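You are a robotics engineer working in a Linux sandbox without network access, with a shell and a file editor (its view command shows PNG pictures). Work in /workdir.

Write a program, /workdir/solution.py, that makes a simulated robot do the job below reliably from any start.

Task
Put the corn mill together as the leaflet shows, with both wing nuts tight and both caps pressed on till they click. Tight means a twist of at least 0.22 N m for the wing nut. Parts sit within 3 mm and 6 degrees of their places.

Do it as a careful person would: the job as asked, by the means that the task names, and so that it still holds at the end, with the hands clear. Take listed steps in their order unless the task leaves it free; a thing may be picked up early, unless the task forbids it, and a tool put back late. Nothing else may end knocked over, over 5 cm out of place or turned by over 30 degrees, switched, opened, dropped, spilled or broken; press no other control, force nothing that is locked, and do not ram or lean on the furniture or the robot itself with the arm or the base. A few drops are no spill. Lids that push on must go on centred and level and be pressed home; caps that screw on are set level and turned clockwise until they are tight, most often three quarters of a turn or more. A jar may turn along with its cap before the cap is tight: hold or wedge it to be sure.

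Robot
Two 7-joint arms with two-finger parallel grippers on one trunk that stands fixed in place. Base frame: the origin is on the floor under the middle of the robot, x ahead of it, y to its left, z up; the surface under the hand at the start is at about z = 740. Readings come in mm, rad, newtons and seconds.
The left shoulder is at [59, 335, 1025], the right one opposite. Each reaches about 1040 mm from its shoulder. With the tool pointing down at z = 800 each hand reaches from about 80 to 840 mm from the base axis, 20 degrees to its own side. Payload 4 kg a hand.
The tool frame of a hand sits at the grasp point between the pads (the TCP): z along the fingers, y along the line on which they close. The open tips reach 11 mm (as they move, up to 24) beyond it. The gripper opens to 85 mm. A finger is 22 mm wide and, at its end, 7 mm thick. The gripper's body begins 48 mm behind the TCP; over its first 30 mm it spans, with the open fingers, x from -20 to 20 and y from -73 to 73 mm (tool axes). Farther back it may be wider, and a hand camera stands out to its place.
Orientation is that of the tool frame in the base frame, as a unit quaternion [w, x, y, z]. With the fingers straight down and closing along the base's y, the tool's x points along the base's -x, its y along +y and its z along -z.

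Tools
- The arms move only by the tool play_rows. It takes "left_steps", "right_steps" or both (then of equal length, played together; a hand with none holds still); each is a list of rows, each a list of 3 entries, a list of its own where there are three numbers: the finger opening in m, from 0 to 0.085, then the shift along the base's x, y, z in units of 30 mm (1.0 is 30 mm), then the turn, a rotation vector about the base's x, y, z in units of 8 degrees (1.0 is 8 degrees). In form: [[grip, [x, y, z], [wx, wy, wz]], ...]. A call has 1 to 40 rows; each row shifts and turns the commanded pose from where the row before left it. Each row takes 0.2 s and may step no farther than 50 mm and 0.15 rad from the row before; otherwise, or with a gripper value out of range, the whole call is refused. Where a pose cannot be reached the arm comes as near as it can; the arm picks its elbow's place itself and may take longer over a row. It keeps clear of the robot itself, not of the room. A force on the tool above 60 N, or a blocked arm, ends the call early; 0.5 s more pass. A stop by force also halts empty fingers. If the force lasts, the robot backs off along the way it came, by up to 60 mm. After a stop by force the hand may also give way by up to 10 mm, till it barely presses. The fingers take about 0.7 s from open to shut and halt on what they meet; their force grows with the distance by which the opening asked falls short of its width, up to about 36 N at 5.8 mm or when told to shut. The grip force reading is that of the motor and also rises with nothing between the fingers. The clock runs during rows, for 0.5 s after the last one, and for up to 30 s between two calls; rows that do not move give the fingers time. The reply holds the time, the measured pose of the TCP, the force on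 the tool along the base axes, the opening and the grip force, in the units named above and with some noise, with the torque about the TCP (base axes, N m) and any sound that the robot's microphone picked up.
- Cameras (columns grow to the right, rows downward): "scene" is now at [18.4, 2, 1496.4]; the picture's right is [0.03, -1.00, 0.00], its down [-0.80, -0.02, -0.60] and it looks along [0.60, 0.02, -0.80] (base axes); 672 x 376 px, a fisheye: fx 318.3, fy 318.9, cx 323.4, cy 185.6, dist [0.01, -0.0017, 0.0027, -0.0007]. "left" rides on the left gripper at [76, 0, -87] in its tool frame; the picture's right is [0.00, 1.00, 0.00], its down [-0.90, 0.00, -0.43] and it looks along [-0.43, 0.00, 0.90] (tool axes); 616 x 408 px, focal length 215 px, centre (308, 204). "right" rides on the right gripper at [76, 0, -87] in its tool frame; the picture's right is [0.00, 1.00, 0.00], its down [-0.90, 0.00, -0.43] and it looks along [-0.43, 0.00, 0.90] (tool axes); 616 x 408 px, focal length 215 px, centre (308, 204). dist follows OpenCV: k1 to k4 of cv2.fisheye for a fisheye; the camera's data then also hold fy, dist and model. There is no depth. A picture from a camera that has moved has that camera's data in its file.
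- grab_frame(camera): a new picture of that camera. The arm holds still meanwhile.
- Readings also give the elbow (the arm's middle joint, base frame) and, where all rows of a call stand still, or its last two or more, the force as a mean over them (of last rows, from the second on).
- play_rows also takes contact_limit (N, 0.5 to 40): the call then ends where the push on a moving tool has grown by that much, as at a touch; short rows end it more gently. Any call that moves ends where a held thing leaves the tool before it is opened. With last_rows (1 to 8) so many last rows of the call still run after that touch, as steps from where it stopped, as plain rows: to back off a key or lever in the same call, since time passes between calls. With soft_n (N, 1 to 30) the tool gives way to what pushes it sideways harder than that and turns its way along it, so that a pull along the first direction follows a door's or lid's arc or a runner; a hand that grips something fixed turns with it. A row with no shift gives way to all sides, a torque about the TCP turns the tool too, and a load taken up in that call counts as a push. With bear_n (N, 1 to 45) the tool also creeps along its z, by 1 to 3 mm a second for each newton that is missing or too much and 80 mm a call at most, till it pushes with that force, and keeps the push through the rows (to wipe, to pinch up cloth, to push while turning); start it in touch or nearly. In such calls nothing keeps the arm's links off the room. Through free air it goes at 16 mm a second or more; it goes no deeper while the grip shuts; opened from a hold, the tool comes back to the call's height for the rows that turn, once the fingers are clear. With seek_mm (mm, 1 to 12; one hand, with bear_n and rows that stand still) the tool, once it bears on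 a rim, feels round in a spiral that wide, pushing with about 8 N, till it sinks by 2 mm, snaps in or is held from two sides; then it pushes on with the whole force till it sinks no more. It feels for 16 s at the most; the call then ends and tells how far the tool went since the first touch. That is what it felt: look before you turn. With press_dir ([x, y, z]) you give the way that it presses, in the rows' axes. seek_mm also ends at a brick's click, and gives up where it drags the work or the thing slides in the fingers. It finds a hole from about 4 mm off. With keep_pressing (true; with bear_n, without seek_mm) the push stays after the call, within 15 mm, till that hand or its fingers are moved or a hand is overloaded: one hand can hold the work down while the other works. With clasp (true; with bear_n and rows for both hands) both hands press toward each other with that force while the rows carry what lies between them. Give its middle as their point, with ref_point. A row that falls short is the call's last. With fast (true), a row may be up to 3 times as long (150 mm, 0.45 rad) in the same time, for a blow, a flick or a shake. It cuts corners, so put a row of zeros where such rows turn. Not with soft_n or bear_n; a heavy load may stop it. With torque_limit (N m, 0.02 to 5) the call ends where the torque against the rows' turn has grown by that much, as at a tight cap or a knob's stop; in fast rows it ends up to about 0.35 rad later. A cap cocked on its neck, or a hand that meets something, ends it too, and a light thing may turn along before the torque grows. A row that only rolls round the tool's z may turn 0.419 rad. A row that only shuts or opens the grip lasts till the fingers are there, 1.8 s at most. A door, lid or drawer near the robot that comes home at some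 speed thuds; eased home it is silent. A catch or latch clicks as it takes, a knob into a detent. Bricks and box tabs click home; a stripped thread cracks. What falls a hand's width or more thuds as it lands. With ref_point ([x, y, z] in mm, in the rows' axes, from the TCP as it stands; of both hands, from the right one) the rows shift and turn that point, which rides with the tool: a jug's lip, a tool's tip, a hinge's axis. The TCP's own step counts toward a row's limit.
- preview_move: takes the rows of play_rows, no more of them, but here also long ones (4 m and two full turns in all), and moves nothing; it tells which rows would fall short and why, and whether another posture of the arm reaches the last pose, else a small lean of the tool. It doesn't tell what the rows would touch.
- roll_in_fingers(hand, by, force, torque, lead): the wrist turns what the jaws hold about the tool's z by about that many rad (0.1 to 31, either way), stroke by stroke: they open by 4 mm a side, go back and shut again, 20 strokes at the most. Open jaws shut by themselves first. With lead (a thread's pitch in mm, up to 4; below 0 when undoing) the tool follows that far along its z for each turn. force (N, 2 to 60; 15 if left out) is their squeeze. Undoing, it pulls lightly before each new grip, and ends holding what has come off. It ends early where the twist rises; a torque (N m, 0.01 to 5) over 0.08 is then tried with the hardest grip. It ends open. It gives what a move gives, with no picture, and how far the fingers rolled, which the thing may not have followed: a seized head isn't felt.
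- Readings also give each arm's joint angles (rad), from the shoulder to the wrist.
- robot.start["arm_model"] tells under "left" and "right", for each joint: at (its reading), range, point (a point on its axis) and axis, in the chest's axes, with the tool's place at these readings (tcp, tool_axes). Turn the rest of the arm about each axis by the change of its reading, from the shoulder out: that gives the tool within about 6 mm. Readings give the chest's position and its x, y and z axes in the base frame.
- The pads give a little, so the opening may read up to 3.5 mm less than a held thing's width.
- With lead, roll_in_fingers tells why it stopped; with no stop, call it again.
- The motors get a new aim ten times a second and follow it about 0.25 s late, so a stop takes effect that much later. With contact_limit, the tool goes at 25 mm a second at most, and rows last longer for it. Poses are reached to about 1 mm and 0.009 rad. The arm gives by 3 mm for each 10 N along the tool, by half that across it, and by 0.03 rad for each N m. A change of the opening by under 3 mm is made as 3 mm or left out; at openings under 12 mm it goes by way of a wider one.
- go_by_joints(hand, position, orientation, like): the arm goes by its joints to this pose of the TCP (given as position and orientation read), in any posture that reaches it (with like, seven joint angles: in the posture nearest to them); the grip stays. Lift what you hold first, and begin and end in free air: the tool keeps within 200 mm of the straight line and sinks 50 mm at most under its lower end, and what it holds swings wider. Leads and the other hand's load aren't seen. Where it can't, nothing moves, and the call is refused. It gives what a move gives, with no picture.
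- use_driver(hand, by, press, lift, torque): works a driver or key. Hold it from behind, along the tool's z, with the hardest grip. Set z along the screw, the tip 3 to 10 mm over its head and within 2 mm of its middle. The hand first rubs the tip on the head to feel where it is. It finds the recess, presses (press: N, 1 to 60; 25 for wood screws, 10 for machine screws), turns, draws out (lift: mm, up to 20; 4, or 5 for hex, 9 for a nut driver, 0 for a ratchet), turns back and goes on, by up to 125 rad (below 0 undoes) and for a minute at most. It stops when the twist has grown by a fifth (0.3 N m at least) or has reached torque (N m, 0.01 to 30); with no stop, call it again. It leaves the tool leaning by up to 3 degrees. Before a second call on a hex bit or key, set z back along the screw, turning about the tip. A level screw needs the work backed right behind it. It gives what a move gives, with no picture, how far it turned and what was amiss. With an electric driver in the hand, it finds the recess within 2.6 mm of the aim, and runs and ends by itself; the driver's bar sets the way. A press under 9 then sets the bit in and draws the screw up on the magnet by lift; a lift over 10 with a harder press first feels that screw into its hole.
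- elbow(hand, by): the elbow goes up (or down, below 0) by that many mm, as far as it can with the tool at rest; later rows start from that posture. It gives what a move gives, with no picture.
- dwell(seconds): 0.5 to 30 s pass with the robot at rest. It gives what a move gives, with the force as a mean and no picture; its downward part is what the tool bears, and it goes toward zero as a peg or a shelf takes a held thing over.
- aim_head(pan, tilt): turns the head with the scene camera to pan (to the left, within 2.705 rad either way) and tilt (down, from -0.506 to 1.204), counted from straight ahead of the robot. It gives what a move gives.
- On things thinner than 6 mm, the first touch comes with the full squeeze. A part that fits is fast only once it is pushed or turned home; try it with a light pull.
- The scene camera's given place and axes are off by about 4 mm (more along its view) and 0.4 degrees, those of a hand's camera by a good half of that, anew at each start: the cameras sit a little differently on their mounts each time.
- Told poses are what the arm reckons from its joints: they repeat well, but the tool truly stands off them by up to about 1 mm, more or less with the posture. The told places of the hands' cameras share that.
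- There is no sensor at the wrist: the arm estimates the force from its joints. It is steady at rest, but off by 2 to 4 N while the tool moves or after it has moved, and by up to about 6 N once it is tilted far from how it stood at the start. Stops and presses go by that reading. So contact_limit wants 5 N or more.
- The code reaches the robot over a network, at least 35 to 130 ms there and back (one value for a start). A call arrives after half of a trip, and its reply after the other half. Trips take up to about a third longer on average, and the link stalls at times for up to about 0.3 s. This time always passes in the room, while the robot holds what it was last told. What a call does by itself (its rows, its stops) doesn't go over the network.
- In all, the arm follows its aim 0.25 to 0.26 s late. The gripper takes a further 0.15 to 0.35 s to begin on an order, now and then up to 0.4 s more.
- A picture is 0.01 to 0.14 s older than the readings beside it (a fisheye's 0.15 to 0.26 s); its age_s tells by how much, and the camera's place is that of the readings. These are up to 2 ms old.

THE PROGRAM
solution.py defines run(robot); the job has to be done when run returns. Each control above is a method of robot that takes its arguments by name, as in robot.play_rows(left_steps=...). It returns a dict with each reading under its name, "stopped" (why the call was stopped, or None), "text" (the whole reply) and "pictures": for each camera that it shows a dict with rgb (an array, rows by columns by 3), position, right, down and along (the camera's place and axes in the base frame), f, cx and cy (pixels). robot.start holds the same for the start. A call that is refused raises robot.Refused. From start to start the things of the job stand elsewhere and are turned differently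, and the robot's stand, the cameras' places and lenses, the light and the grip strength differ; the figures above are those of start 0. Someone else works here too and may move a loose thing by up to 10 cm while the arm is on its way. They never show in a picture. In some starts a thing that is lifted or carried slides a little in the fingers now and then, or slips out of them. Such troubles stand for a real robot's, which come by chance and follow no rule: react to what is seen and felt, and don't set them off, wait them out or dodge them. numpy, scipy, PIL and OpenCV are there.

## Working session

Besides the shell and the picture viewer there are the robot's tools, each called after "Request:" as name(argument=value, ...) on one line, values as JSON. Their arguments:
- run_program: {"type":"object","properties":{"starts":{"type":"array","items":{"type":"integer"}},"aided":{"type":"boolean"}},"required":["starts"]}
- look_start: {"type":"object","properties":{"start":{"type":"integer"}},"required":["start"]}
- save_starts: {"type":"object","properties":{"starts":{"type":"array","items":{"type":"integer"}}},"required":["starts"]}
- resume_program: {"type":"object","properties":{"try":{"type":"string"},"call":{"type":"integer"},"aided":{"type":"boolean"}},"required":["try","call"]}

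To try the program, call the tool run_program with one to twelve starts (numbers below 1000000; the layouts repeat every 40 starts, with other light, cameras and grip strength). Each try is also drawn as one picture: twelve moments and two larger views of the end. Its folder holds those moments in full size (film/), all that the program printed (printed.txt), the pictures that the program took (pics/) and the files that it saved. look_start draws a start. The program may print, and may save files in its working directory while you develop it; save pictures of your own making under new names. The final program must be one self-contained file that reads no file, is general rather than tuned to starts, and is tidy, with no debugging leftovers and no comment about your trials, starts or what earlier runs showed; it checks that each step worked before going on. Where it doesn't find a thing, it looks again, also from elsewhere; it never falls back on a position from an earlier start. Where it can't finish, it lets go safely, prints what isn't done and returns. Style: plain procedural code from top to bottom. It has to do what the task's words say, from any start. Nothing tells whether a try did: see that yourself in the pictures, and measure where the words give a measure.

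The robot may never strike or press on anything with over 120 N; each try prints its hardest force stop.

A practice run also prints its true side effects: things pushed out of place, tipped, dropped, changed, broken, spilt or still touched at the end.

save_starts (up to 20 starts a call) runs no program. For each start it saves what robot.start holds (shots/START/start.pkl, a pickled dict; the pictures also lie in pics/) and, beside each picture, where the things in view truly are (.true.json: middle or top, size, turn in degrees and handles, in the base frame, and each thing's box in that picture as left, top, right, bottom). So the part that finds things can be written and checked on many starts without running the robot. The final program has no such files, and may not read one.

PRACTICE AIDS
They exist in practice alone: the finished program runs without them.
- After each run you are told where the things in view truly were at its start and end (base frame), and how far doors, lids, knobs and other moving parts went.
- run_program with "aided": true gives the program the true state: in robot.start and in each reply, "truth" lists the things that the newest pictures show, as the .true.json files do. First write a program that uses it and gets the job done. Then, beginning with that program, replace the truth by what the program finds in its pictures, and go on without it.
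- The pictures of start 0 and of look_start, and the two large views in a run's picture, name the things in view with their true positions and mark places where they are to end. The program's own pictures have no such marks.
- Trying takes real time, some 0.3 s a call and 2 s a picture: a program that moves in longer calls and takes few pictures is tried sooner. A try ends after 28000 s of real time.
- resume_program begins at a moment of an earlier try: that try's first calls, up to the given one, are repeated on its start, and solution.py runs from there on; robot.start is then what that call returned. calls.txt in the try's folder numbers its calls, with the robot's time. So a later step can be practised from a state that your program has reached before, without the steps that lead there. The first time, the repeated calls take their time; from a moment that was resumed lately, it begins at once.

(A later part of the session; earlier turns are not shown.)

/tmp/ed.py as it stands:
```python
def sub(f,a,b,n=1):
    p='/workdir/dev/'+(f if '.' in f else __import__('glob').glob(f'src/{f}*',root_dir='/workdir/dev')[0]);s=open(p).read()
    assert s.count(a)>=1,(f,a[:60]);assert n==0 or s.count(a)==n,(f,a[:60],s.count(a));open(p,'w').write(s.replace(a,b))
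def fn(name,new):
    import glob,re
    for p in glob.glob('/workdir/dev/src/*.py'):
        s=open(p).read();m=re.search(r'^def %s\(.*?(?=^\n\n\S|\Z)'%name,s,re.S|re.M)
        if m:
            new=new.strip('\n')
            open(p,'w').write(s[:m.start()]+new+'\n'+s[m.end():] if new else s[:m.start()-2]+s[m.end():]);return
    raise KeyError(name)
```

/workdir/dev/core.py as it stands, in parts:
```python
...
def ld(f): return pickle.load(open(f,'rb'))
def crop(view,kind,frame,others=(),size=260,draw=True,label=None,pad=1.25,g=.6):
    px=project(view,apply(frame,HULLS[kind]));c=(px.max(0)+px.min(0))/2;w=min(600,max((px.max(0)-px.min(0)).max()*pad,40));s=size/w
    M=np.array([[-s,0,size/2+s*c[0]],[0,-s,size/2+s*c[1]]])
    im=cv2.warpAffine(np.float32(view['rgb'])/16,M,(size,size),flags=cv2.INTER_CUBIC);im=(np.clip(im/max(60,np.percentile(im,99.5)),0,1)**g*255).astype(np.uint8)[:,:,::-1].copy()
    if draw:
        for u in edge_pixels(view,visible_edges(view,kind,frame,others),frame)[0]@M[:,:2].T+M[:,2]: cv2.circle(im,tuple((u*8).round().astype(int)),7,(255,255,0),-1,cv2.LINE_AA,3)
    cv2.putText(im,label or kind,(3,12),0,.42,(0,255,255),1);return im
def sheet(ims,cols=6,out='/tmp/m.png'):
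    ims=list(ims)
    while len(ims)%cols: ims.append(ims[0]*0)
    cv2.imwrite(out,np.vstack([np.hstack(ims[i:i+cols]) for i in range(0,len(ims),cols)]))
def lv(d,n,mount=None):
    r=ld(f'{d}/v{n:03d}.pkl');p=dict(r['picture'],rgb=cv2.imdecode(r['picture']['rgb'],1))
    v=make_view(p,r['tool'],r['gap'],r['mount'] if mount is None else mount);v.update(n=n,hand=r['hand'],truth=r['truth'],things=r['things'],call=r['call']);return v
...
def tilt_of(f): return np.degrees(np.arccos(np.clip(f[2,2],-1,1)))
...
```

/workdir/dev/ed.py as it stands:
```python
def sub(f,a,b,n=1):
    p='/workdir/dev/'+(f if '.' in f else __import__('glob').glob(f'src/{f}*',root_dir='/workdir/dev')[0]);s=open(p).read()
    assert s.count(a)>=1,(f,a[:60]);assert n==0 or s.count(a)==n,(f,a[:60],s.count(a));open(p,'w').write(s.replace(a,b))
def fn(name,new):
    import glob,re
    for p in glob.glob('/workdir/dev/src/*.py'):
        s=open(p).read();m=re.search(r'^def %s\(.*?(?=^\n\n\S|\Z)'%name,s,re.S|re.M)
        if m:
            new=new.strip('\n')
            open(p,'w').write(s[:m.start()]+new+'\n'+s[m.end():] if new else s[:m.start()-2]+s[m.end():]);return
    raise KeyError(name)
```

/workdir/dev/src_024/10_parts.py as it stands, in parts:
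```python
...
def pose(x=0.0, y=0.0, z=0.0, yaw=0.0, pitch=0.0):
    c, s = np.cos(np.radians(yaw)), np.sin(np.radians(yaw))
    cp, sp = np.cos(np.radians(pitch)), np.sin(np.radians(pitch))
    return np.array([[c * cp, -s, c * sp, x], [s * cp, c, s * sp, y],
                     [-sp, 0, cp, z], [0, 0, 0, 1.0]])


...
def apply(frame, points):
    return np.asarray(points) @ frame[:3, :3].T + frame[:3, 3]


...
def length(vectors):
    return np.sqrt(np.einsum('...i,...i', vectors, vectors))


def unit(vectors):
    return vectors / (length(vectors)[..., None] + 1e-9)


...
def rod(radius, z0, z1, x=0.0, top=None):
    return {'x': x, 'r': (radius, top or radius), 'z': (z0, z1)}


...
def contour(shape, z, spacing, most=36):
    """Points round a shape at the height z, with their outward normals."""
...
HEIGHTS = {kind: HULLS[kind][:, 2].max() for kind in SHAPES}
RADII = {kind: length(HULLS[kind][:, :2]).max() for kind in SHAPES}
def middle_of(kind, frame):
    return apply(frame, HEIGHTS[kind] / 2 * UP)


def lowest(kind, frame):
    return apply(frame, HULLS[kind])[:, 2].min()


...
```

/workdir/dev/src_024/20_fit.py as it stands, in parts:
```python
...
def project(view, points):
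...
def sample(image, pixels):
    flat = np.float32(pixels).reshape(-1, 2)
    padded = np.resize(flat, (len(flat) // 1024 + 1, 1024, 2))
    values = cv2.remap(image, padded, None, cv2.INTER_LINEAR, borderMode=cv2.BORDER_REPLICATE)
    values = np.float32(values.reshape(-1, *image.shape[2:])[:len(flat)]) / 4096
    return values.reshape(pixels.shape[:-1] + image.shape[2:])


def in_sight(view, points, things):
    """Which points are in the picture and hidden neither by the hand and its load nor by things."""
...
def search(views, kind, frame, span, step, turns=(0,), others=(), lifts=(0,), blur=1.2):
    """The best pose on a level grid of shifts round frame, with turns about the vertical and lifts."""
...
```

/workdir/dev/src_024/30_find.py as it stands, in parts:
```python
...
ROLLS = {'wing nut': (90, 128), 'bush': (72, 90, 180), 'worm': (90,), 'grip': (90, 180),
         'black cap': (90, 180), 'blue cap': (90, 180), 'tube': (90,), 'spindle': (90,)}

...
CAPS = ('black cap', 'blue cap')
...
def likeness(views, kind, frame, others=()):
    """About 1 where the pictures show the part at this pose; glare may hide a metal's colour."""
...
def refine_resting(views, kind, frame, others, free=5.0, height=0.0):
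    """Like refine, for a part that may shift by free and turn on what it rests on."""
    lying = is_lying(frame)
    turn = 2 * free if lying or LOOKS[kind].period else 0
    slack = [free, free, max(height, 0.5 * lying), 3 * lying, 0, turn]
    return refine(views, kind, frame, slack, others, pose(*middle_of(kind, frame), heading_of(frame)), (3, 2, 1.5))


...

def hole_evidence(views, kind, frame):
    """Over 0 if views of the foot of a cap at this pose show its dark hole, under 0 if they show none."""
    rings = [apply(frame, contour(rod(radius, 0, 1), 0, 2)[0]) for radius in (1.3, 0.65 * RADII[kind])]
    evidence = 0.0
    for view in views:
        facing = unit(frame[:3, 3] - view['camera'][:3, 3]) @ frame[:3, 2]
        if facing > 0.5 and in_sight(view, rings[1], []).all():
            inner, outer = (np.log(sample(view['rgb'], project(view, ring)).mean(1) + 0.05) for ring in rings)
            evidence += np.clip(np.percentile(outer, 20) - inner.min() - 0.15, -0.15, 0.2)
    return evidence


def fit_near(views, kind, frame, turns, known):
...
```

```bash
cd /workdir/dev; cat lg st; ls ../runs | tail -40; for d in ../runs/024*; do echo == $d; tail -n 12 $d/printed.txt | cut -c1-200; grep -c . $d/log.txt; grep -n "TROUBLE" $d/log.txt | cut -c1-150; done
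```

```text
#!/bin/bash
# lg [run] : short log
d=${1:-$(ls -d /workdir/runs/* | tail -1)}; [ -d "$d" ] || d=$(ls -d /workdir/runs/*$1 | tail -1)
grep -v -E "^   try|^found" $d/log.txt | sed -E 's/; the commanded pose.*//; s/stopped in row ([0-9]+) \((left|right) hand\)/STOP\1/; s/the force on the tool changed by as much as was asked/force/; s/the (left|right) tool went since the first touch/went/; s/ tilt 0.0//; s/ yaw -?0.0>/>/' | grep -v -E "cont=[0-9]+ .*\| $" | cut -c1-230
#!/bin/bash
# st RUN STEP [lines] : log of one step
/workdir/dev/lg $1 | awk -v s=$2 '/^== step/{on=($3==s||$3==s"h")} on' | head -${3:-30} | cut -c1-${W:-150}
019_start19
019_start2
019_start3
019_start4
019_start5
019_start7
019_start8
019_start9
020_start10
020_start6
021_start0
021_start13
021_start19
021_start2
021_start3
021_start4
021_start5
021_start7
021_start8
021_start9
022_start5
022_start6
023_start16
023_start19
023_start5
023_start6
024_start0
024_start1
024_start10
024_start11
024_start16
024_start2
024_start3
024_start4
024_start6
024_start7
024_start8
024_start9
025_start0
026_start11
== ../runs/024_start0
Trying again: the pan slipped out of the fingers.
END
534
75:TROUBLE the pan slipped out of the fingers 24
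== ../runs/024_start1
Trying again: the bush does not go down.
END
815
265:TROUBLE the bush does not go down 93
== ../runs/024_start10
Trying again: the pan slipped out of the fingers.
Trying again: the wing nut slipped out of the fingers.
Trying again: no hand can bring the wing nut to its place.
Trying again: no hand can bring the wing nut to its place.
Trying again: no hand can bring the wing nut to its place.
 the {thing['kind']} to its place")
<run_path>.Trouble: no hand can bring the wing nut to its place

393
64:TROUBLE the pan slipped out of the fingers 20
326:TROUBLE the wing nut slipped out of the fingers 113
339:TROUBLE no hand can bring the wing nut to its place 114
352:TROUBLE no hand can bring the wing nut to its place 115
365:TROUBLE no hand can bring the wing nut to its place 116
378:TROUBLE no hand can bring the wing nut to its place 117
== ../runs/024_start11
END
504
== ../runs/024_start16
Trying again: the black cap could not be picked up.
Trying again: the black cap could not be picked up.
Trying again: the black cap is not on its seat.
Trying again: the black cap is not to be found.
aise Trouble(f'the {kind} is not to be found')
<run_path>.Trouble: the black cap is not to be found

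1124
532:TROUBLE the black cap could not be picked up 169
653:TROUBLE the black cap could not be picked up 184
688:TROUBLE the black cap is not on its seat 200
969:TROUBLE the black cap is not to be found 262
1109:TROUBLE the black cap is not to be found 294
== ../runs/024_start2
Trying again: the bush slipped out of the fingers.
Trying again: the bush slipped out of the fingers.
Trying again: no hand can bring the bush to its place.
Trying again: no hand can bring the bush to its place.
ring the {thing['kind']} to its place")
<run_path>.Trouble: no hand can bring the bush to its place

538
101:TROUBLE the bush slipped out of the fingers 32
113:TROUBLE the bush slipped out of the fingers 37
503:TROUBLE no hand can bring the bush to its place 141
513:TROUBLE no hand can bring the bush to its place 142
523:TROUBLE no hand can bring the bush to its place 143
== ../runs/024_start3
Trying again: the runner stone sits badly in the fingers.
Trying again: the runner stone sits badly in the fingers.
Trying again: the runner stone sits badly in the fingers.
Trying again: the runner stone sits badly in the fingers.
ep.kind} sits badly in the fingers')
<run_path>.Trouble: the runner stone sits badly in the fingers

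191
125:TROUBLE the runner stone sits badly in the fingers 46
137:TROUBLE the runner stone sits badly in the fingers 53
149:TROUBLE the runner stone sits badly in the fingers 60
161:TROUBLE the runner stone sits badly in the fingers 67
173:TROUBLE the runner stone sits badly in the fingers 74
== ../runs/024_start4
Trying again: the hopper does not go down.
END
575
208:TROUBLE the hopper does not go down 68
== ../runs/024_start6
Trying again: the wing nut slipped out of the fingers.
Trying again: the blue cap is not on its seat.
END
694
307:TROUBLE the wing nut slipped out of the fingers 106
555:TROUBLE the blue cap is not on its seat 194
== ../runs/024_start7
Trying again: the blue cap is not on its seat.
 raise Trouble(f"the {cap['kind']} does not click")
<run_path>.Trouble: the blue cap does not click

680
515:TROUBLE the blue cap is not on its seat 183
== ../runs/024_start8
Trying again: no hand can bring the bridge to its place.
Trying again: no hand can bring the bridge to its place.
Trying again: no hand can bring the bridge to its place.
Trying again: no hand can bring the bridge to its place.
ng the {thing['kind']} to its place")
<run_path>.Trouble: no hand can bring the bridge to its place

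264
233:TROUBLE no hand can bring the bridge to its place 81
237:TROUBLE no hand can bring the bridge to its place 84
241:TROUBLE no hand can bring the bridge to its place 87
245:TROUBLE no hand can bring the bridge to its place 90
249:TROUBLE no hand can bring the bridge to its place 93
== ../runs/024_start9
END
515
```

```bash
cd /workdir/dev; cat core.py t4.py t12.py vw.py tr.py; nproc; free -g
```

```text
import glob,os,sys,pickle,time
for f in sorted(glob.glob('/workdir/dev/src/*.py')): exec(compile(open(f).read(),f,'exec'))
np.set_printoptions(precision=2,suppress=True,linewidth=160)
NAMES={'corn mill base':'base','masa pan':'pan','furrowed bed stone':'bed stone','bronze bush':'bush','steel spindle':'spindle','runner stone':'runner stone','feed worm':'worm','corn hopper':'hopper','spacer tube':'tube','bridge bar':'bridge','washer':'washer','crank arm':'crank','wooden crank grip':'grip','wing nut':'wing nut','black spindle cap':'black cap','blue grip cap':'blue cap'}
def true_things(ts):
    out={}
    for t in ts:
        k=NAMES.get(t['name'],t['name']);f=pose(*t['centre'][:2],t['foot_top_z'][0],t['yaw'])
        if k=='crank': f=f@pose(-(HULLS[k][:,0].max()+HULLS[k][:,0].min())/2)
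        out.setdefault((k,tuple(t['centre'])),(k,f))
    return list(out.values())
def ld(f): return pickle.load(open(f,'rb'))
def crop(view,kind,frame,others=(),size=260,draw=True,label=None,pad=1.25,g=.6):
    px=project(view,apply(frame,HULLS[kind]));c=(px.max(0)+px.min(0))/2;w=min(600,max((px.max(0)-px.min(0)).max()*pad,40));s=size/w
    M=np.array([[-s,0,size/2+s*c[0]],[0,-s,size/2+s*c[1]]])
    im=cv2.warpAffine(np.float32(view['rgb'])/16,M,(size,size),flags=cv2.INTER_CUBIC);im=(np.clip(im/max(60,np.percentile(im,99.5)),0,1)**g*255).astype(np.uint8)[:,:,::-1].copy()
    if draw:
        for u in edge_pixels(view,visible_edges(view,kind,frame,others),frame)[0]@M[:,:2].T+M[:,2]: cv2.circle(im,tuple((u*8).round().astype(int)),7,(255,255,0),-1,cv2.LINE_AA,3)
    cv2.putText(im,label or kind,(3,12),0,.42,(0,255,255),1);return im
def sheet(ims,cols=6,out='/tmp/m.png'):
    ims=list(ims)
    while len(ims)%cols: ims.append(ims[0]*0)
    cv2.imwrite(out,np.vstack([np.hstack(ims[i:i+cols]) for i in range(0,len(ims),cols)]))
def lv(d,n,mount=None):
    r=ld(f'{d}/v{n:03d}.pkl');p=dict(r['picture'],rgb=cv2.imdecode(r['picture']['rgb'],1))
    v=make_view(p,r['tool'],r['gap'],r['mount'] if mount is None else mount);v.update(n=n,hand=r['hand'],truth=r['truth'],things=r['things'],call=r['call']);return v
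def rundir(s): return sorted(glob.glob(f'/workdir/runs/*_start{s}'))[-1]
import json
def start_truth(s): return true_things(sum([json.load(open(f))['things'] for f in glob.glob(f'/workdir/shots/{s}/pics/*.true.json')],[]))
def start_views(s):
    d=ld(f'/workdir/shots/{s}/start.pkl');return [make_view(d['pictures']['scene'])]+[make_view(d['pictures'][h],tool_now({'reply':d},h)) for h in SIDES]
L=[]
def tilt_of(f): return np.degrees(np.arccos(np.clip(f[2,2],-1,1)))
def note(*a): L.append(a)
# t4.py RUN... : plans all steps offline from a run's survey
from core import *
class R: pass
def sim_job(r):
    f='/workdir/runs/%s/ck0.pkl'%r
    old=ld(f)[0] if os.path.exists(f) and not os.path.exists('/tmp/job_%s.pkl'%r) else ld('/tmp/job_%s.pkl'%r)
    job=dict(old)
    for a in job['arms'].values(): a.setdefault('neighbour',np.zeros((0,3)))
    for t in job['things']: t.update({'misses':[],'confirmed':False,'last place':None})
    choose_rests(job);return job
if __name__=='__main__':
  import core
  for s in sys.argv[1:]:
    job=sim_job(s);out=[];t0=time.time()
    def pk(job,t,g): out.append('[%s %s lean %d'%(t['kind'][:5],g.hand[0],g.lean));job['_']=t;job['_g']=inverse(t['pose'])@grasp_pose(t['kind'],t['pose'],g);return True
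    def sd(job,h,goal): job['_']['pose']=goal;out.append('-> %d roll %d]'%(lean_of(goal@job['_g']),roll_of(goal)))
    core.pick=pk;core.set_down=sd
    for st in STEPS:
        for _ in range(4):
            c,p,t=min([(*plan_fitting(job,t,st),t) for t in things_of(job,st.kind) if not t['fitted']],key=lambda a:a[0])
            if p: break
            try: rearrange(job,t)
            except Trouble: break
        if not p or c>5.5: out.append(st.kind[:5]+(':NONE' if not p else ':%s%d/%.0f'%(p.hand[0],p.lean,c)))
        if p: job['at work']=p[0]
        t['pose']=seat_pose(job,st,st.seat);t['fitted']=True
        if st.kind in('wing nut',)+CAPS:
            try: out.append('%d'%length(easiest_slant(job,apply(t['pose'],15*UP))[1]))
            except Trouble: out.append('X')
    print(s,job['base']['pose'][:2,3].round(),' '.join(out),round(time.time()-t0),'s',flush=True)
from t4 import *
import core
for s in sys.argv[1:]:
    job=sim_job(s);out=[]
    def tv(job,h,g,gap=None): job["_"]=g;out.append('%s y%d l%d z%d st%.1f lf%d'%(h[0],yaw_of(g),lean_of(g),g[2,3],strain(job['arms'][h],g),clearance(leaflet_cloud(job),g,85)))
    core.travel=tv;core.photograph=lambda job,h:{"tool":job["_"]};core.park=lambda *a:None
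    for i,st in enumerate(STEPS):
        if i in(5,10,17):
            job['at work']='right'
            look_round(job,apply(job['base']['pose'],[26*(i==17),0,170]),240);out.append('|')
        t=[t for t in things_of(job,st.kind) if not t['fitted']][0]
        t['pose']=seat_pose(job,st,st.seat);t['fitted']=True
    print(s,job['base']['pose'][:2,3].round(),'  '.join(out[3:]),flush=True)
# vw.py RUN n[:kind][:i] ...  (full picture with overlays, or a crop round a kind)
from core import *
d=sorted(glob.glob('/workdir/runs/*'+sys.argv[1]))[-1];ims=[]
for a in sys.argv[2:]:
    n,*k=a.split(':');v=lv(d,int(n))
    try: T=lv(d,int(n)+1)['things'] if a.endswith('+') else v['things']
    except Exception: T=v['things']
    T=[dict(t) for t in T if t['pose'] is not None]
    for t in T:
        if 'held' in t and not t['fitted'] and v['gap']<t.get('hold',HOLDS[t['kind']])[0]+4: t['pose']=v['tool']@t['held']
    T=[(t['kind'],t['pose']) for t in T]
    if k and k[0]:
        t=min([t for t in T if t[0].startswith(k[0].rstrip('+'))],key=lambda t:length(t[1][:3,3]-v['tool'][:3,3]));o=[x for x in T if x is not t]
        ims+=[crop(v,*t,o,size=204,draw=dr,pad=1.8,label=n) for dr in (0,1)]
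    else:
        im=(np.clip(v['rgb']/np.percentile(v['rgb'],99.5),0,1)**.7*255).astype(np.uint8)[:,:,::-1].copy()
        for t in T if k else []:
            for u in edge_pixels(v,visible_edges(v,*t,[x for x in T if x is not t]),t[1])[0][::2]: cv2.circle(im,tuple((u*8).round().astype(int)),3,(255,255,0),-1,cv2.LINE_AA,3)
        cv2.putText(im,n,(3,14),0,.5,(0,255,255),1);ims.append(im[:340])
sheet(ims,min(len(ims),2 if ims[0].shape[1]>300 else 6))
# tr.py RUN n0 n1 kind... : truth of kinds (in the base's frame if near) over the views
from core import *
d=sorted(glob.glob('/workdir/runs/*'+sys.argv[1]))[-1]
last=None
for n in range(int(sys.argv[2]),int(sys.argv[3])+1):
    r=ld(f'{d}/v{n:03d}.pkl');T=r['truth'] or []
    s=' | '.join('%s %s yaw %s z %s%s'%(NAMES.get(t['name'],t['name']),t['centre'],t['yaw'],t['foot_top_z'],' tilt %s'%t['tilt'] if t.get('tilt') else '') for t in T if any(NAMES.get(t['name'],t['name']).startswith(k) for k in sys.argv[4:]))
    if s!=last: print(n,s)
    last=s
2
               total        used        free      shared  buff/cache   available
Mem:               3           0           3           0           0           3
Swap:              0           0           0
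```

```bash
cd /workdir/dev; export OMP_NUM_THREADS=1; cp -r src src_026; cat > /tmp/e1.py <<'EOF'
import sys; sys.path.insert(0,'/workdir/dev')
from ed import *
fn('hole_evidence','''
def hole_evidence(views, kind, frame):
    """Over 0 if views of the foot of a cap at this pose show its dark hole; on its side, under 0 if they show none."""
    rings = [apply(frame, contour(rod(radius, 0, 1), 0, 2)[0]) for radius in (1.3, 2.6, 0.65 * RADII[kind])]
    evidence, least = 0.0, -0.15 * (frame[2, 2] > -0.8)
    for view in views:
        facing = unit(frame[:3, 3] - view['camera'][:3, 3]) @ frame[:3, 2]
        if facing > 0.5 and in_sight(view, rings[-1], []).all():
            *inner, outer = (np.log(sample(view['rgb'], project(view, ring)).mean(1) + 0.05) for ring in rings)
            evidence += np.clip(np.percentile(outer, 20) - np.min(inner) - 0.15, least, 0.2)
    return evidence
''')
sub('30',"'black cap': (90, 180), 'blue cap': (90, 180),","'black cap': (90,), 'blue cap': (90,),")
EOF
python3 /tmp/e1.py; cat > t13.py <<'EOF'
# hole evidence of caps that truly stand on the mat
from core import *
for d in sorted(glob.glob('/workdir/runs/024*'))+sorted(glob.glob('/workdir/runs/023*')):
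    out={k:[] for k in CAPS}
    ck=ld(d+'/ck0.pkl')[0]
    for f in sorted(glob.glob(d+'/v*.pkl')):
        r=ld(f);n=int(f[-7:-4]);v=None
        for t in (r['things'] if n>16 else ck['things']):
            if t['kind'] in CAPS and t['pose'] is not None and not t['fitted'] and abs(t['pose'][2,2])>.9 and t['pose'][2,3]<770 and length((r['tool']-t['pose'])[:2,3])<(130 if n>16 else 200):
                v=v or lv(d,n);k=t['kind'];fr=pose(*middle_of(k,t['pose'])[:2],lowest(k,t['pose']))
                fr=refine_resting([v],k,search([v],k,fr,4,2),[])
                if likeness([v],k,fr)<.6: continue
                out[k].append((n,round(hole_evidence([v],k,fr@pose(z=HEIGHTS[k],pitch=180)),2)))
    print(d[-11:],[(k[:5],len(o),[x for x in o if x[1]>0]) for k,o in out.items()],flush=True)
EOF
python3 t13.py 2>&1 | sed 's/np.float..//g' | cut -c1-420
```

```text
/024_start0 [('black', 15, []), ('blue ', 9, [])]
/024_start1 [('black', 14, []), ('blue ', 11, [])]
024_start10 [('black', 3, []), ('blue ', 6, [])]
024_start11 [('black', 29, []), ('blue ', 13, [])]
024_start16 [('black', 32, [(3, (0.2)), (36, (0.2)), (37, (0.2)), (64, (0.2)), (65, (0.2)), (69, (0.2)), (70, (0.2)), (71, (0.2)), (156, (0.2)), (159, (0.2)), (166, (0.2)), (167, (0.02)), (170, (0.2)), (173, (0.2)), (176, (0.2)), (177, (0.2)), (179, (0.2)), (180, (0.2))]), ('blue ', 37, [])]
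/024_start2 [('black', 27, []), ('blue ', 12, [])]
/024_start3 [('black', 17, []), ('blue ', 2, [(2, (0.2)), (3, (0.2))])]
/024_start4 [('black', 8, []), ('blue ', 12, [])]
/024_start6 [('black', 23, []), ('blue ', 18, [(212, (0.2)), (213, (0.2))])]
/024_start7 [('black', 42, []), ('blue ', 11, [])]
/024_start8 [('black', 11, []), ('blue ', 4, [])]
/024_start9 [('black', 45, []), ('blue ', 18, [])]
023_start16 [('black', 3, [(3, (0.2)), (36, (0.2)), (37, (0.2))]), ('blue ', 3, [])]
023_start19 [('black', 28, []), ('blue ', 11, [])]
/023_start5 [('black', 40, []), ('blue ', 17, [])]
/023_start6 [('black', 22, []), ('blue ', 10, [])]
```

```bash
cd /workdir/dev; export OMP_NUM_THREADS=1; cat > /tmp/a.py <<'EOF'
import sys; sys.path.insert(0,'/workdir/dev')
from core import *
ims=[]
for r,k,ns in (('024_start3','blue cap',(2,3,4)),('024_start6','blue cap',(212,213,214)),('024_start16','black cap',(3,156,157,158,167,168))):
    d='/workdir/runs/'+r
    for n in ns:
        v=lv(d,n);T=v['things'] if n>16 else ld(d+'/ck0.pkl')[0]['things']
        t=[t for t in T if t['kind']==k][0]
        if t['pose'] is None: continue
        ims.append(crop(v,k,t['pose'],size=160,draw=False,pad=1.6,label='%s %d t%d'%(r[-2:],n,tilt_of(t['pose']))))
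sheet(ims)
EOF
python3 /tmp/a.py
```

```text
(no output)
```

View /tmp/m.png

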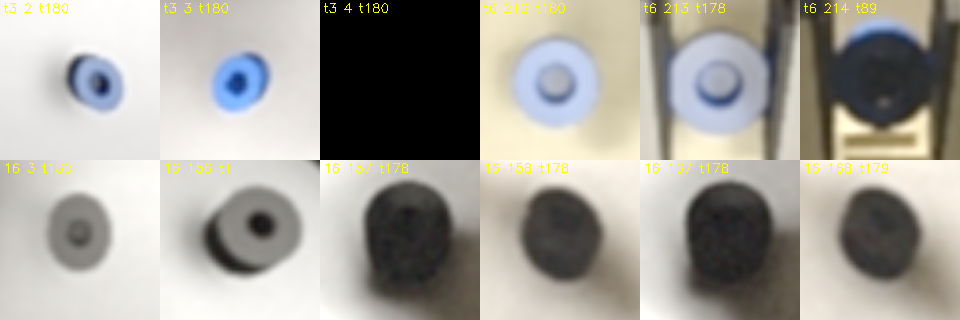

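```bash
cd /workdir/dev; export OMP_NUM_THREADS=1; W=190 ./st 024_start7 18 200 | grep -v -E "measured|askew|plan|load|sight" | sed -E 's/F \[[^]]*\] Tz [-0-9.]+ //' | cut -c1-170 | head -90
```

```text
== step 18 blue cap call 611 t 1309
   gripped blue cap 176 14.7 moved [ 0.23 -0.34 0. ] held [-0.39 0.3 26.8 ] 0.45
== step 18h blue cap call 625 t 1342
   lower 226 -> 223.5 [ 1.61 -2.85]
    #633 1354 r  [ 520.6 -4. 1001. ] yaw -78.7 gap 14.7 | heard: pop
    #634 1355 r  [ 520.2 0.4 1025.6] yaw -78.6 gap 14.7 | heard: snap
   lower 226 -> 220 [1.08 1.89]
    #636 1360 r  [ 520.8 0.4 1008.8] yaw -78.0 gap 26.9 | heard: thud, thud
   home 180 0.06509
   home 181 0.1133
   home 182 0.07756
TROUBLE the blue cap is not on its seat 183
   seek blue cap [520.24 -1.93 750. ] [186, 187]
   seek blue cap [565.18 84.15 750. ] [188]
   seek blue cap [ 551.12 -105.33 750. ] [189, 190, 191] (0.7961 <676.4 -190.6 740.0>)
   seek blue cap [375.7 98.21 750. ] [192, 193, 194] (0.7961 <676.4 -190.6 740.0>)
   seek blue cap [361.64 -91.27 750. ] [195, 196, 197] (0.7961 <676.4 -190.6 740.0>)
   seek blue cap [579.24 273.63 750. ] [198, 199, 200] (0.7961 <676.4 -190.6 740.0>)
   seek blue cap [ 537.06 -294.81 750. ] [201, 202, 203] (0.6977 <678.1 -189.5 740.0>)
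   seek blue cap [389.76 287.69 750. ] [204, 205, 206] (0.6977 <678.1 -189.5 740.0>)
   seek blue cap [ 347.58 -280.75 750. ] [207, 208, 209] (0.6977 <678.1 -189.5 740.0>)
   seek blue cap [593.3 463.11 750. ] [210, 211, 212] (0.6977 <678.1 -189.5 740.0>)
   seek blue cap [403.82 477.17 750. ] [213, 214, 215] (0.6977 <678.1 -189.5 740.0>)
   seek blue cap [ 679.25 -191.06 750. ] [218, 219, 220] (1.007 <677.1 -189.8 740.0>)
   gripped blue cap 225 14.7 moved [-0.27 0.02 -0.04] held [-5.03 0.16 25.93] 0.29
    #745 1656 l cont=9 [361. 80.6 772.3] yaw -104.8 gap 14.7 | STOP13: force
   gripped blue cap 229 14.7 moved [-0.05 0.5 -0. ] held [ 5.12 0.02 27.94] 0.23
== step 18h blue cap call 756 t 1677
    #762 1686 l cont=9 [ 520.4 -2.2 1003.7] yaw 71.2 gap 14.7 | heard: pop / STOP17: force
   lower 226 -> 225.3 [ 0.09 -1.59]
   home 233 0.7466
    #769 1695 l cont=8 [ 519.5 -2.6 1015. ] yaw 71.0 gap 0 | STOP9: force
    #770 1696 l bear=10 [ 519.7 -4.1 1012.5] yaw 71.0 gap 0 | heard: pop
   pressed 10 [-0.28 -1.85 -1.08]
    #771 1698 l bear=15 [ 520. -4.7 1011.2] yaw 71.0 gap 0 | heard: snap
   pressed 15 [ 0.02 -2.45 -2.38]
    #772 1701 l  [ 520.9 -1.2 1025.8] yaw 71.0 gap 0 | heard: snap
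    #776 1708 l cont=8 [525.8 88.4 972.7] yaw 71.4 gap 0 | STOP9: force
    #777 1710 l bear=10 [525.7 88.3 972.4] yaw 71.4 gap 0 | 
   pressed 10 [ 0.41 -0.54 -0.28]
    #778 1712 l bear=15 [525.8 87.9 972.3] yaw 71.4 gap 0 | 
   pressed 15 [ 0.51 -0.94 -0.38]
    #779 1714 l bear=20 [525.6 87.6 972.2] yaw 71.4 gap 0 | 
   pressed 20 [ 0.31 -1.24 -0.48]
    #780 1716 l bear=25 [525.7 87.4 972.1] yaw 71.4 gap 0 | 
   pressed 25 [ 0.41 -1.44 -0.58]
    #781 1718 l bear=30 [525.8 87.3 972. ] yaw 71.4 gap 0 | 
   pressed 30 [ 0.51 -1.54 -0.68]
Traceback (most recent call last):
  File "solution.py", line 2269, in run
    do_step(job, step)
    ~~~~~~~^^^^^^^^^^^
  File "solution.py", line 2160, in do_step
    snap_on(job, thing)
    ~~~~~~~^^^^^^^^^^^^
  File "solution.py", line 2083, in snap_on
    raise Trouble(f"the {cap['kind']} does not click")
<run_path>.Trouble: the blue cap does not click
```

```bash
cd /workdir/dev; export OMP_NUM_THREADS=1; W=190 ./st 024_start6 18 200 | grep -v -E "askew|plan|sight|seek" | sed -E 's/F \[[^]]*\] Tz [-0-9.]+ //' | cut -c1-150 | head -62; W=190 ./st 024_start4 6 200 | grep -v -E "askew|sight|seek|measured" | sed -E 's/F \[[^]]*\] Tz [-0-9.]+ //' | cut -c1-170 | head -30
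```

```text
== step 18 blue cap call 640 t 1297
   measured base 184 [0.62 0.23 0. ] <495.6 91.0 750.0 yaw -87.4> 0.6
   measured crank 184 [ 0.38 0.89 -0.02] <-0.7 0.6 159.4 yaw -1.0 tilt 0.2> 0.52
   gripped blue cap 187 14.8 moved [-0.71 0.09 -0. ] held [-5.76 -0.25 27.21] 0.24
== step 18h blue cap call 655 t 1332
   load 189 slide -1.5 gain 0.01 
   measured base 189 [-0.65 -0.47 0. ] <494.9 90.6 750.0 yaw -87.5> 0.62
   measured crank 189 [ 1. 0.67 -0.14] <-1.3 0.7 159.3 yaw -0.6 tilt 0.5> 0.27
    #661 1341 r cont=9 [ 499.7 -0.3 1010. ] yaw 79.7 gap 14.8 | STOP10: force
   lower 226 -> 232.2 [ 1.23 -1.67]
    #662 1343 r cont=9 [ 499.8 -0.5 1009.3] yaw 80.0 gap 14.8 | STOP7: force
   lower 226 -> 231.5 [ 1.24 -1.86]
   load 190 slide -2.5 gain 0.03 
    #666 1347 r cont=9 [ 500.6 0.5 1009.3] yaw 80.0 gap 14.8 | STOP10: force
   lower 226 -> 231.5 [ 2.08 -0.83]
    #667 1349 r cont=9 [ 501. 0.5 1009.3] yaw 79.7 gap 14.8 | STOP8: force
   lower 226 -> 231.5 [ 2.51 -0.75]
    #670 1353 r cont=9 [ 498.6 2.7 1009. ] yaw 80.1 gap 14.8 | STOP9: force
   lower 226 -> 231.2 [0.05 1.42]
    #671 1356 r cont=9 [ 498.8 2.6 1008.9] yaw 79.7 gap 14.8 | STOP8: force
   lower 226 -> 231.1 [0.2 1.4]
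    #674 1360 r cont=9 [ 497.7 1.1 1009. ] yaw 80.0 gap 14.8 | STOP12: force
   lower 226 -> 231.2 [-0.67 -0.32]
    #675 1362 r cont=9 [ 498.1 1.1 1008.9] yaw 79.7 gap 14.8 | STOP6: force
   lower 226 -> 231.1 [-0.83 -0.23]
    #678 1366 r cont=9 [ 498.6 -0. 1008.9] yaw 80.1 gap 14.8 | STOP10: force
   lower 226 -> 231.1 [ 0.13 -1.21]
    #679 1368 r cont=9 [ 498.5 0.1 1008.9] yaw 79.7 gap 14.8 | STOP7: force
   lower 226 -> 231.1 [-0.07 -1.14]
    #682 1372 r cont=9 [ 500.8 1.7 1008.7] yaw 80.1 gap 14.8 | STOP10: force
   lower 226 -> 230.9 [2.14 0.47]
    #683 1374 r cont=9 [ 500.8 1.9 1008.7] yaw 79.5 gap 14.8 | STOP7: force
   lower 226 -> 230.9 [2.39 0.48]
   lower 226 -> 221.4 [1.26 3.31]
    #687 1381 r  [499.8 4.5 999.4] yaw 80.1 gap 26.6 | heard: thud
   measured base 191 [-0.07 -0.14 0. ] <494.8 90.4 750.0 yaw -87.5> 0.7
   measured crank 191 [0.71 0.31 0.27] <-1.4 1.2 159.3 yaw 0.2 tilt 0.5> 0.18
   measured blue cap 191 [-0.18 0.2 -0. ] <88.1 0.9 226.3 yaw 0.2 tilt 0.5> 0.12
   home 191 0.0586
   measured base 192 [0.14 0.27 0. ] <495.0 90.7 750.0 yaw -87.6> 0.68
   measured crank 192 [ 1.07 -1.77 -1.38] <-0.6 1.3 159.2 yaw 0.5 tilt 0.5> 0.23
   measured blue cap 192 [-0.64 0.56 0. ] <89.2 1.3 224.9 yaw 0.5 tilt 0.5> 0.21
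   home 192 0.1116
   measured base 193 [ 0.34 -0.09 0. ] <495.3 90.6 750.0 yaw -87.4> 0.66
   measured crank 193 [0.11 0.28 0.35] <-0.6 1.3 159.2 yaw 0.4 tilt 0.4> 0.06
   measured blue cap 193 [-0.01 0.33 0. ] <88.6 1.4 225.3 yaw 0.4 tilt 0.4> 0.04
   home 193 0.03429
TROUBLE the blue cap is not on its seat 194
   measured base 196 [0.7 0.3 0. ] <496.0 90.9 750.0 yaw -87.4> 0.59
   measured crank 196 [ 1.04 -0.95 -0.97] <0.1 0.2 159.3 yaw 0.6 tilt 0.8> 0.51
    #705 1421 l  [571.5 113.2 952. ] yaw 178.7 gap 85.1 | left hand out of reach, approached as far as the arm can: row 17 (row 17: joint 1 at its end
   travel short left [-9.3 21.2 21.6] [0.2 1.4 1.2] [3.065, -1.155, 1.7, 0.925, 0.977, 1.876, -0.871] [76. 7. 92. 26.] [62. 7. 94. 28.]
    #707 1423 l  [572.7 112.3 950.2] yaw 179.2 gap 85.1 | left hand out of reach, approached as far as the arm can: row 1 (row 1: joint 1 at its end (
   travel short left [-8.1 20.3 19.8] [-0. 1.3 0.8] [3.067, -1.157, 1.703, 0.923, 0.977, 1.871, -0.878] [75. 7. 93. 26.] [62. 7. 94. 28.]
    #709 1425 l  [573.7 112.9 948.1] yaw 179.7 gap 85.1 | left hand out of reach, approached as far as the arm can: row 1 (row 1: joint 1 at its end (
   travel short left [-7.1 20.9 17.7] [0.5 1.4 0.3] [3.056, -1.161, 1.702, 0.932, 0.976, 1.861, -0.885] [77. 7. 92. 26.] [62. 7. 94. 28.]
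    #712 1426 l  [574.5 113.8 953.4] yaw 179.7 gap 85.1 | left hand out of reach, approached as far as the arm can: row 1 (row 1: joint 1 at its end (
   travel short left [12.2 21.8 12.1] [ -21.2 -0.9 -178.4] [3.06, -1.154, 1.7, 0.918, 0.974, 1.871, -0.876] [75. 7. 93. 26.] [ 140. 14. 71. -145.]
    #714 1428 l  [574.2 115. 963.5] yaw -179.8 gap 85.1 | left hand out of reach, approached as far as the arm can: row 1 (row 1: joint 1 at its end (
   travel short left [11.9 23. 22.2] [ 21. 0.9 178.6] [3.061, -1.141, 1.698, 0.901, 0.967, 1.888, -0.878] [72. 7. 94. 27.] [ 140. 14. 71. -145.]
    #716 1430 l  [574. 116.1 968.5] yaw -179.8 gap 85.1 | left hand out of reach, approached as far as the arm can: row 1 (row 1: joint 1 at its end (
   travel short left [11.7 24.1 27.2] [ 21. 0.9 178.6] [3.063, -1.136, 1.696, 0.89, 0.965, 1.897, -0.873] [71. 7. 95. 27.] [ 140. 14. 71. -145.]
== step 6 hopper call 159 t 331
   plan hopper 7.852 (left 4.5 257.8 30 1 24.5) <461.6 149.5 822.0 yaw 17.7>
   gripped hopper 59 5.1 moved [ 0.81 -0.24 -0.26] held [ 28.37 -50. 66.05] 0.37
== step 6h hopper call 168 t 350.4
   load 60 slide -2 gain 0.01 
    #173 371.2 l cont=9 [443.6 195.9 906.8] yaw 10.6 gap 4.8 | STOP40: force
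   lower 72 -> 85.6 [-0.94 -0.42]
    #174 372.4 l cont=9 [443.9 195.8 906.4] yaw 10.8 gap 4.8 | STOP3: force
   lower 72 -> 85.1 [-0.53 -0.37]
   load 61 slide 1 gain 0 
   sought 82.3 [ 1.62 -1. ]
    #177 391.2 l cont=9 [443.8 195.7 903.4] yaw 10.8 gap 4.8 | STOP4: force
   lower 72 -> 82.8 [ 0.07 -1.3 ]
   load 62 slide 0.5 gain 0 
   sought 83.3 [-1.33 -2.96]
    #180 409.7 l cont=9 [442.1 194.3 903.6] yaw 10.7 gap 4.8 | STOP4: force
   lower 72 -> 83.4 [-1.35 -3.1 ]
   load 63 slide 0 gain 0 
   sought 83.7 [-5.4 -4.06]
   load 64 slide -5 gain 0.18 SLID
    #188 444.5 l cont=9 [444. 199.3 906.2] yaw 11.0 gap 4.5 | STOP5: force
   lower 72 -> 80.1 [0.97 0.46]
    #189 445.9 l cont=9 [443.4 198.3 906.7] yaw 10.9 gap 4.5 | STOP4: force
   lower 72 -> 80.3 [ 0.45 -0.05]
   load 65 slide 2.5 gain 0.05 
   sought 78.7 [ 0.7 -3.34]
    #192 465.2 l cont=9 [443.7 196.9 904.1] yaw 10.9 gap 4.5 | STOP7: force
   lower 72 -> 78.6 [ 1.19 -2.67]
   load 66 slide 5 gain 0.2 SLID
   sought 83.9 [ 1.14 -5.48]
```

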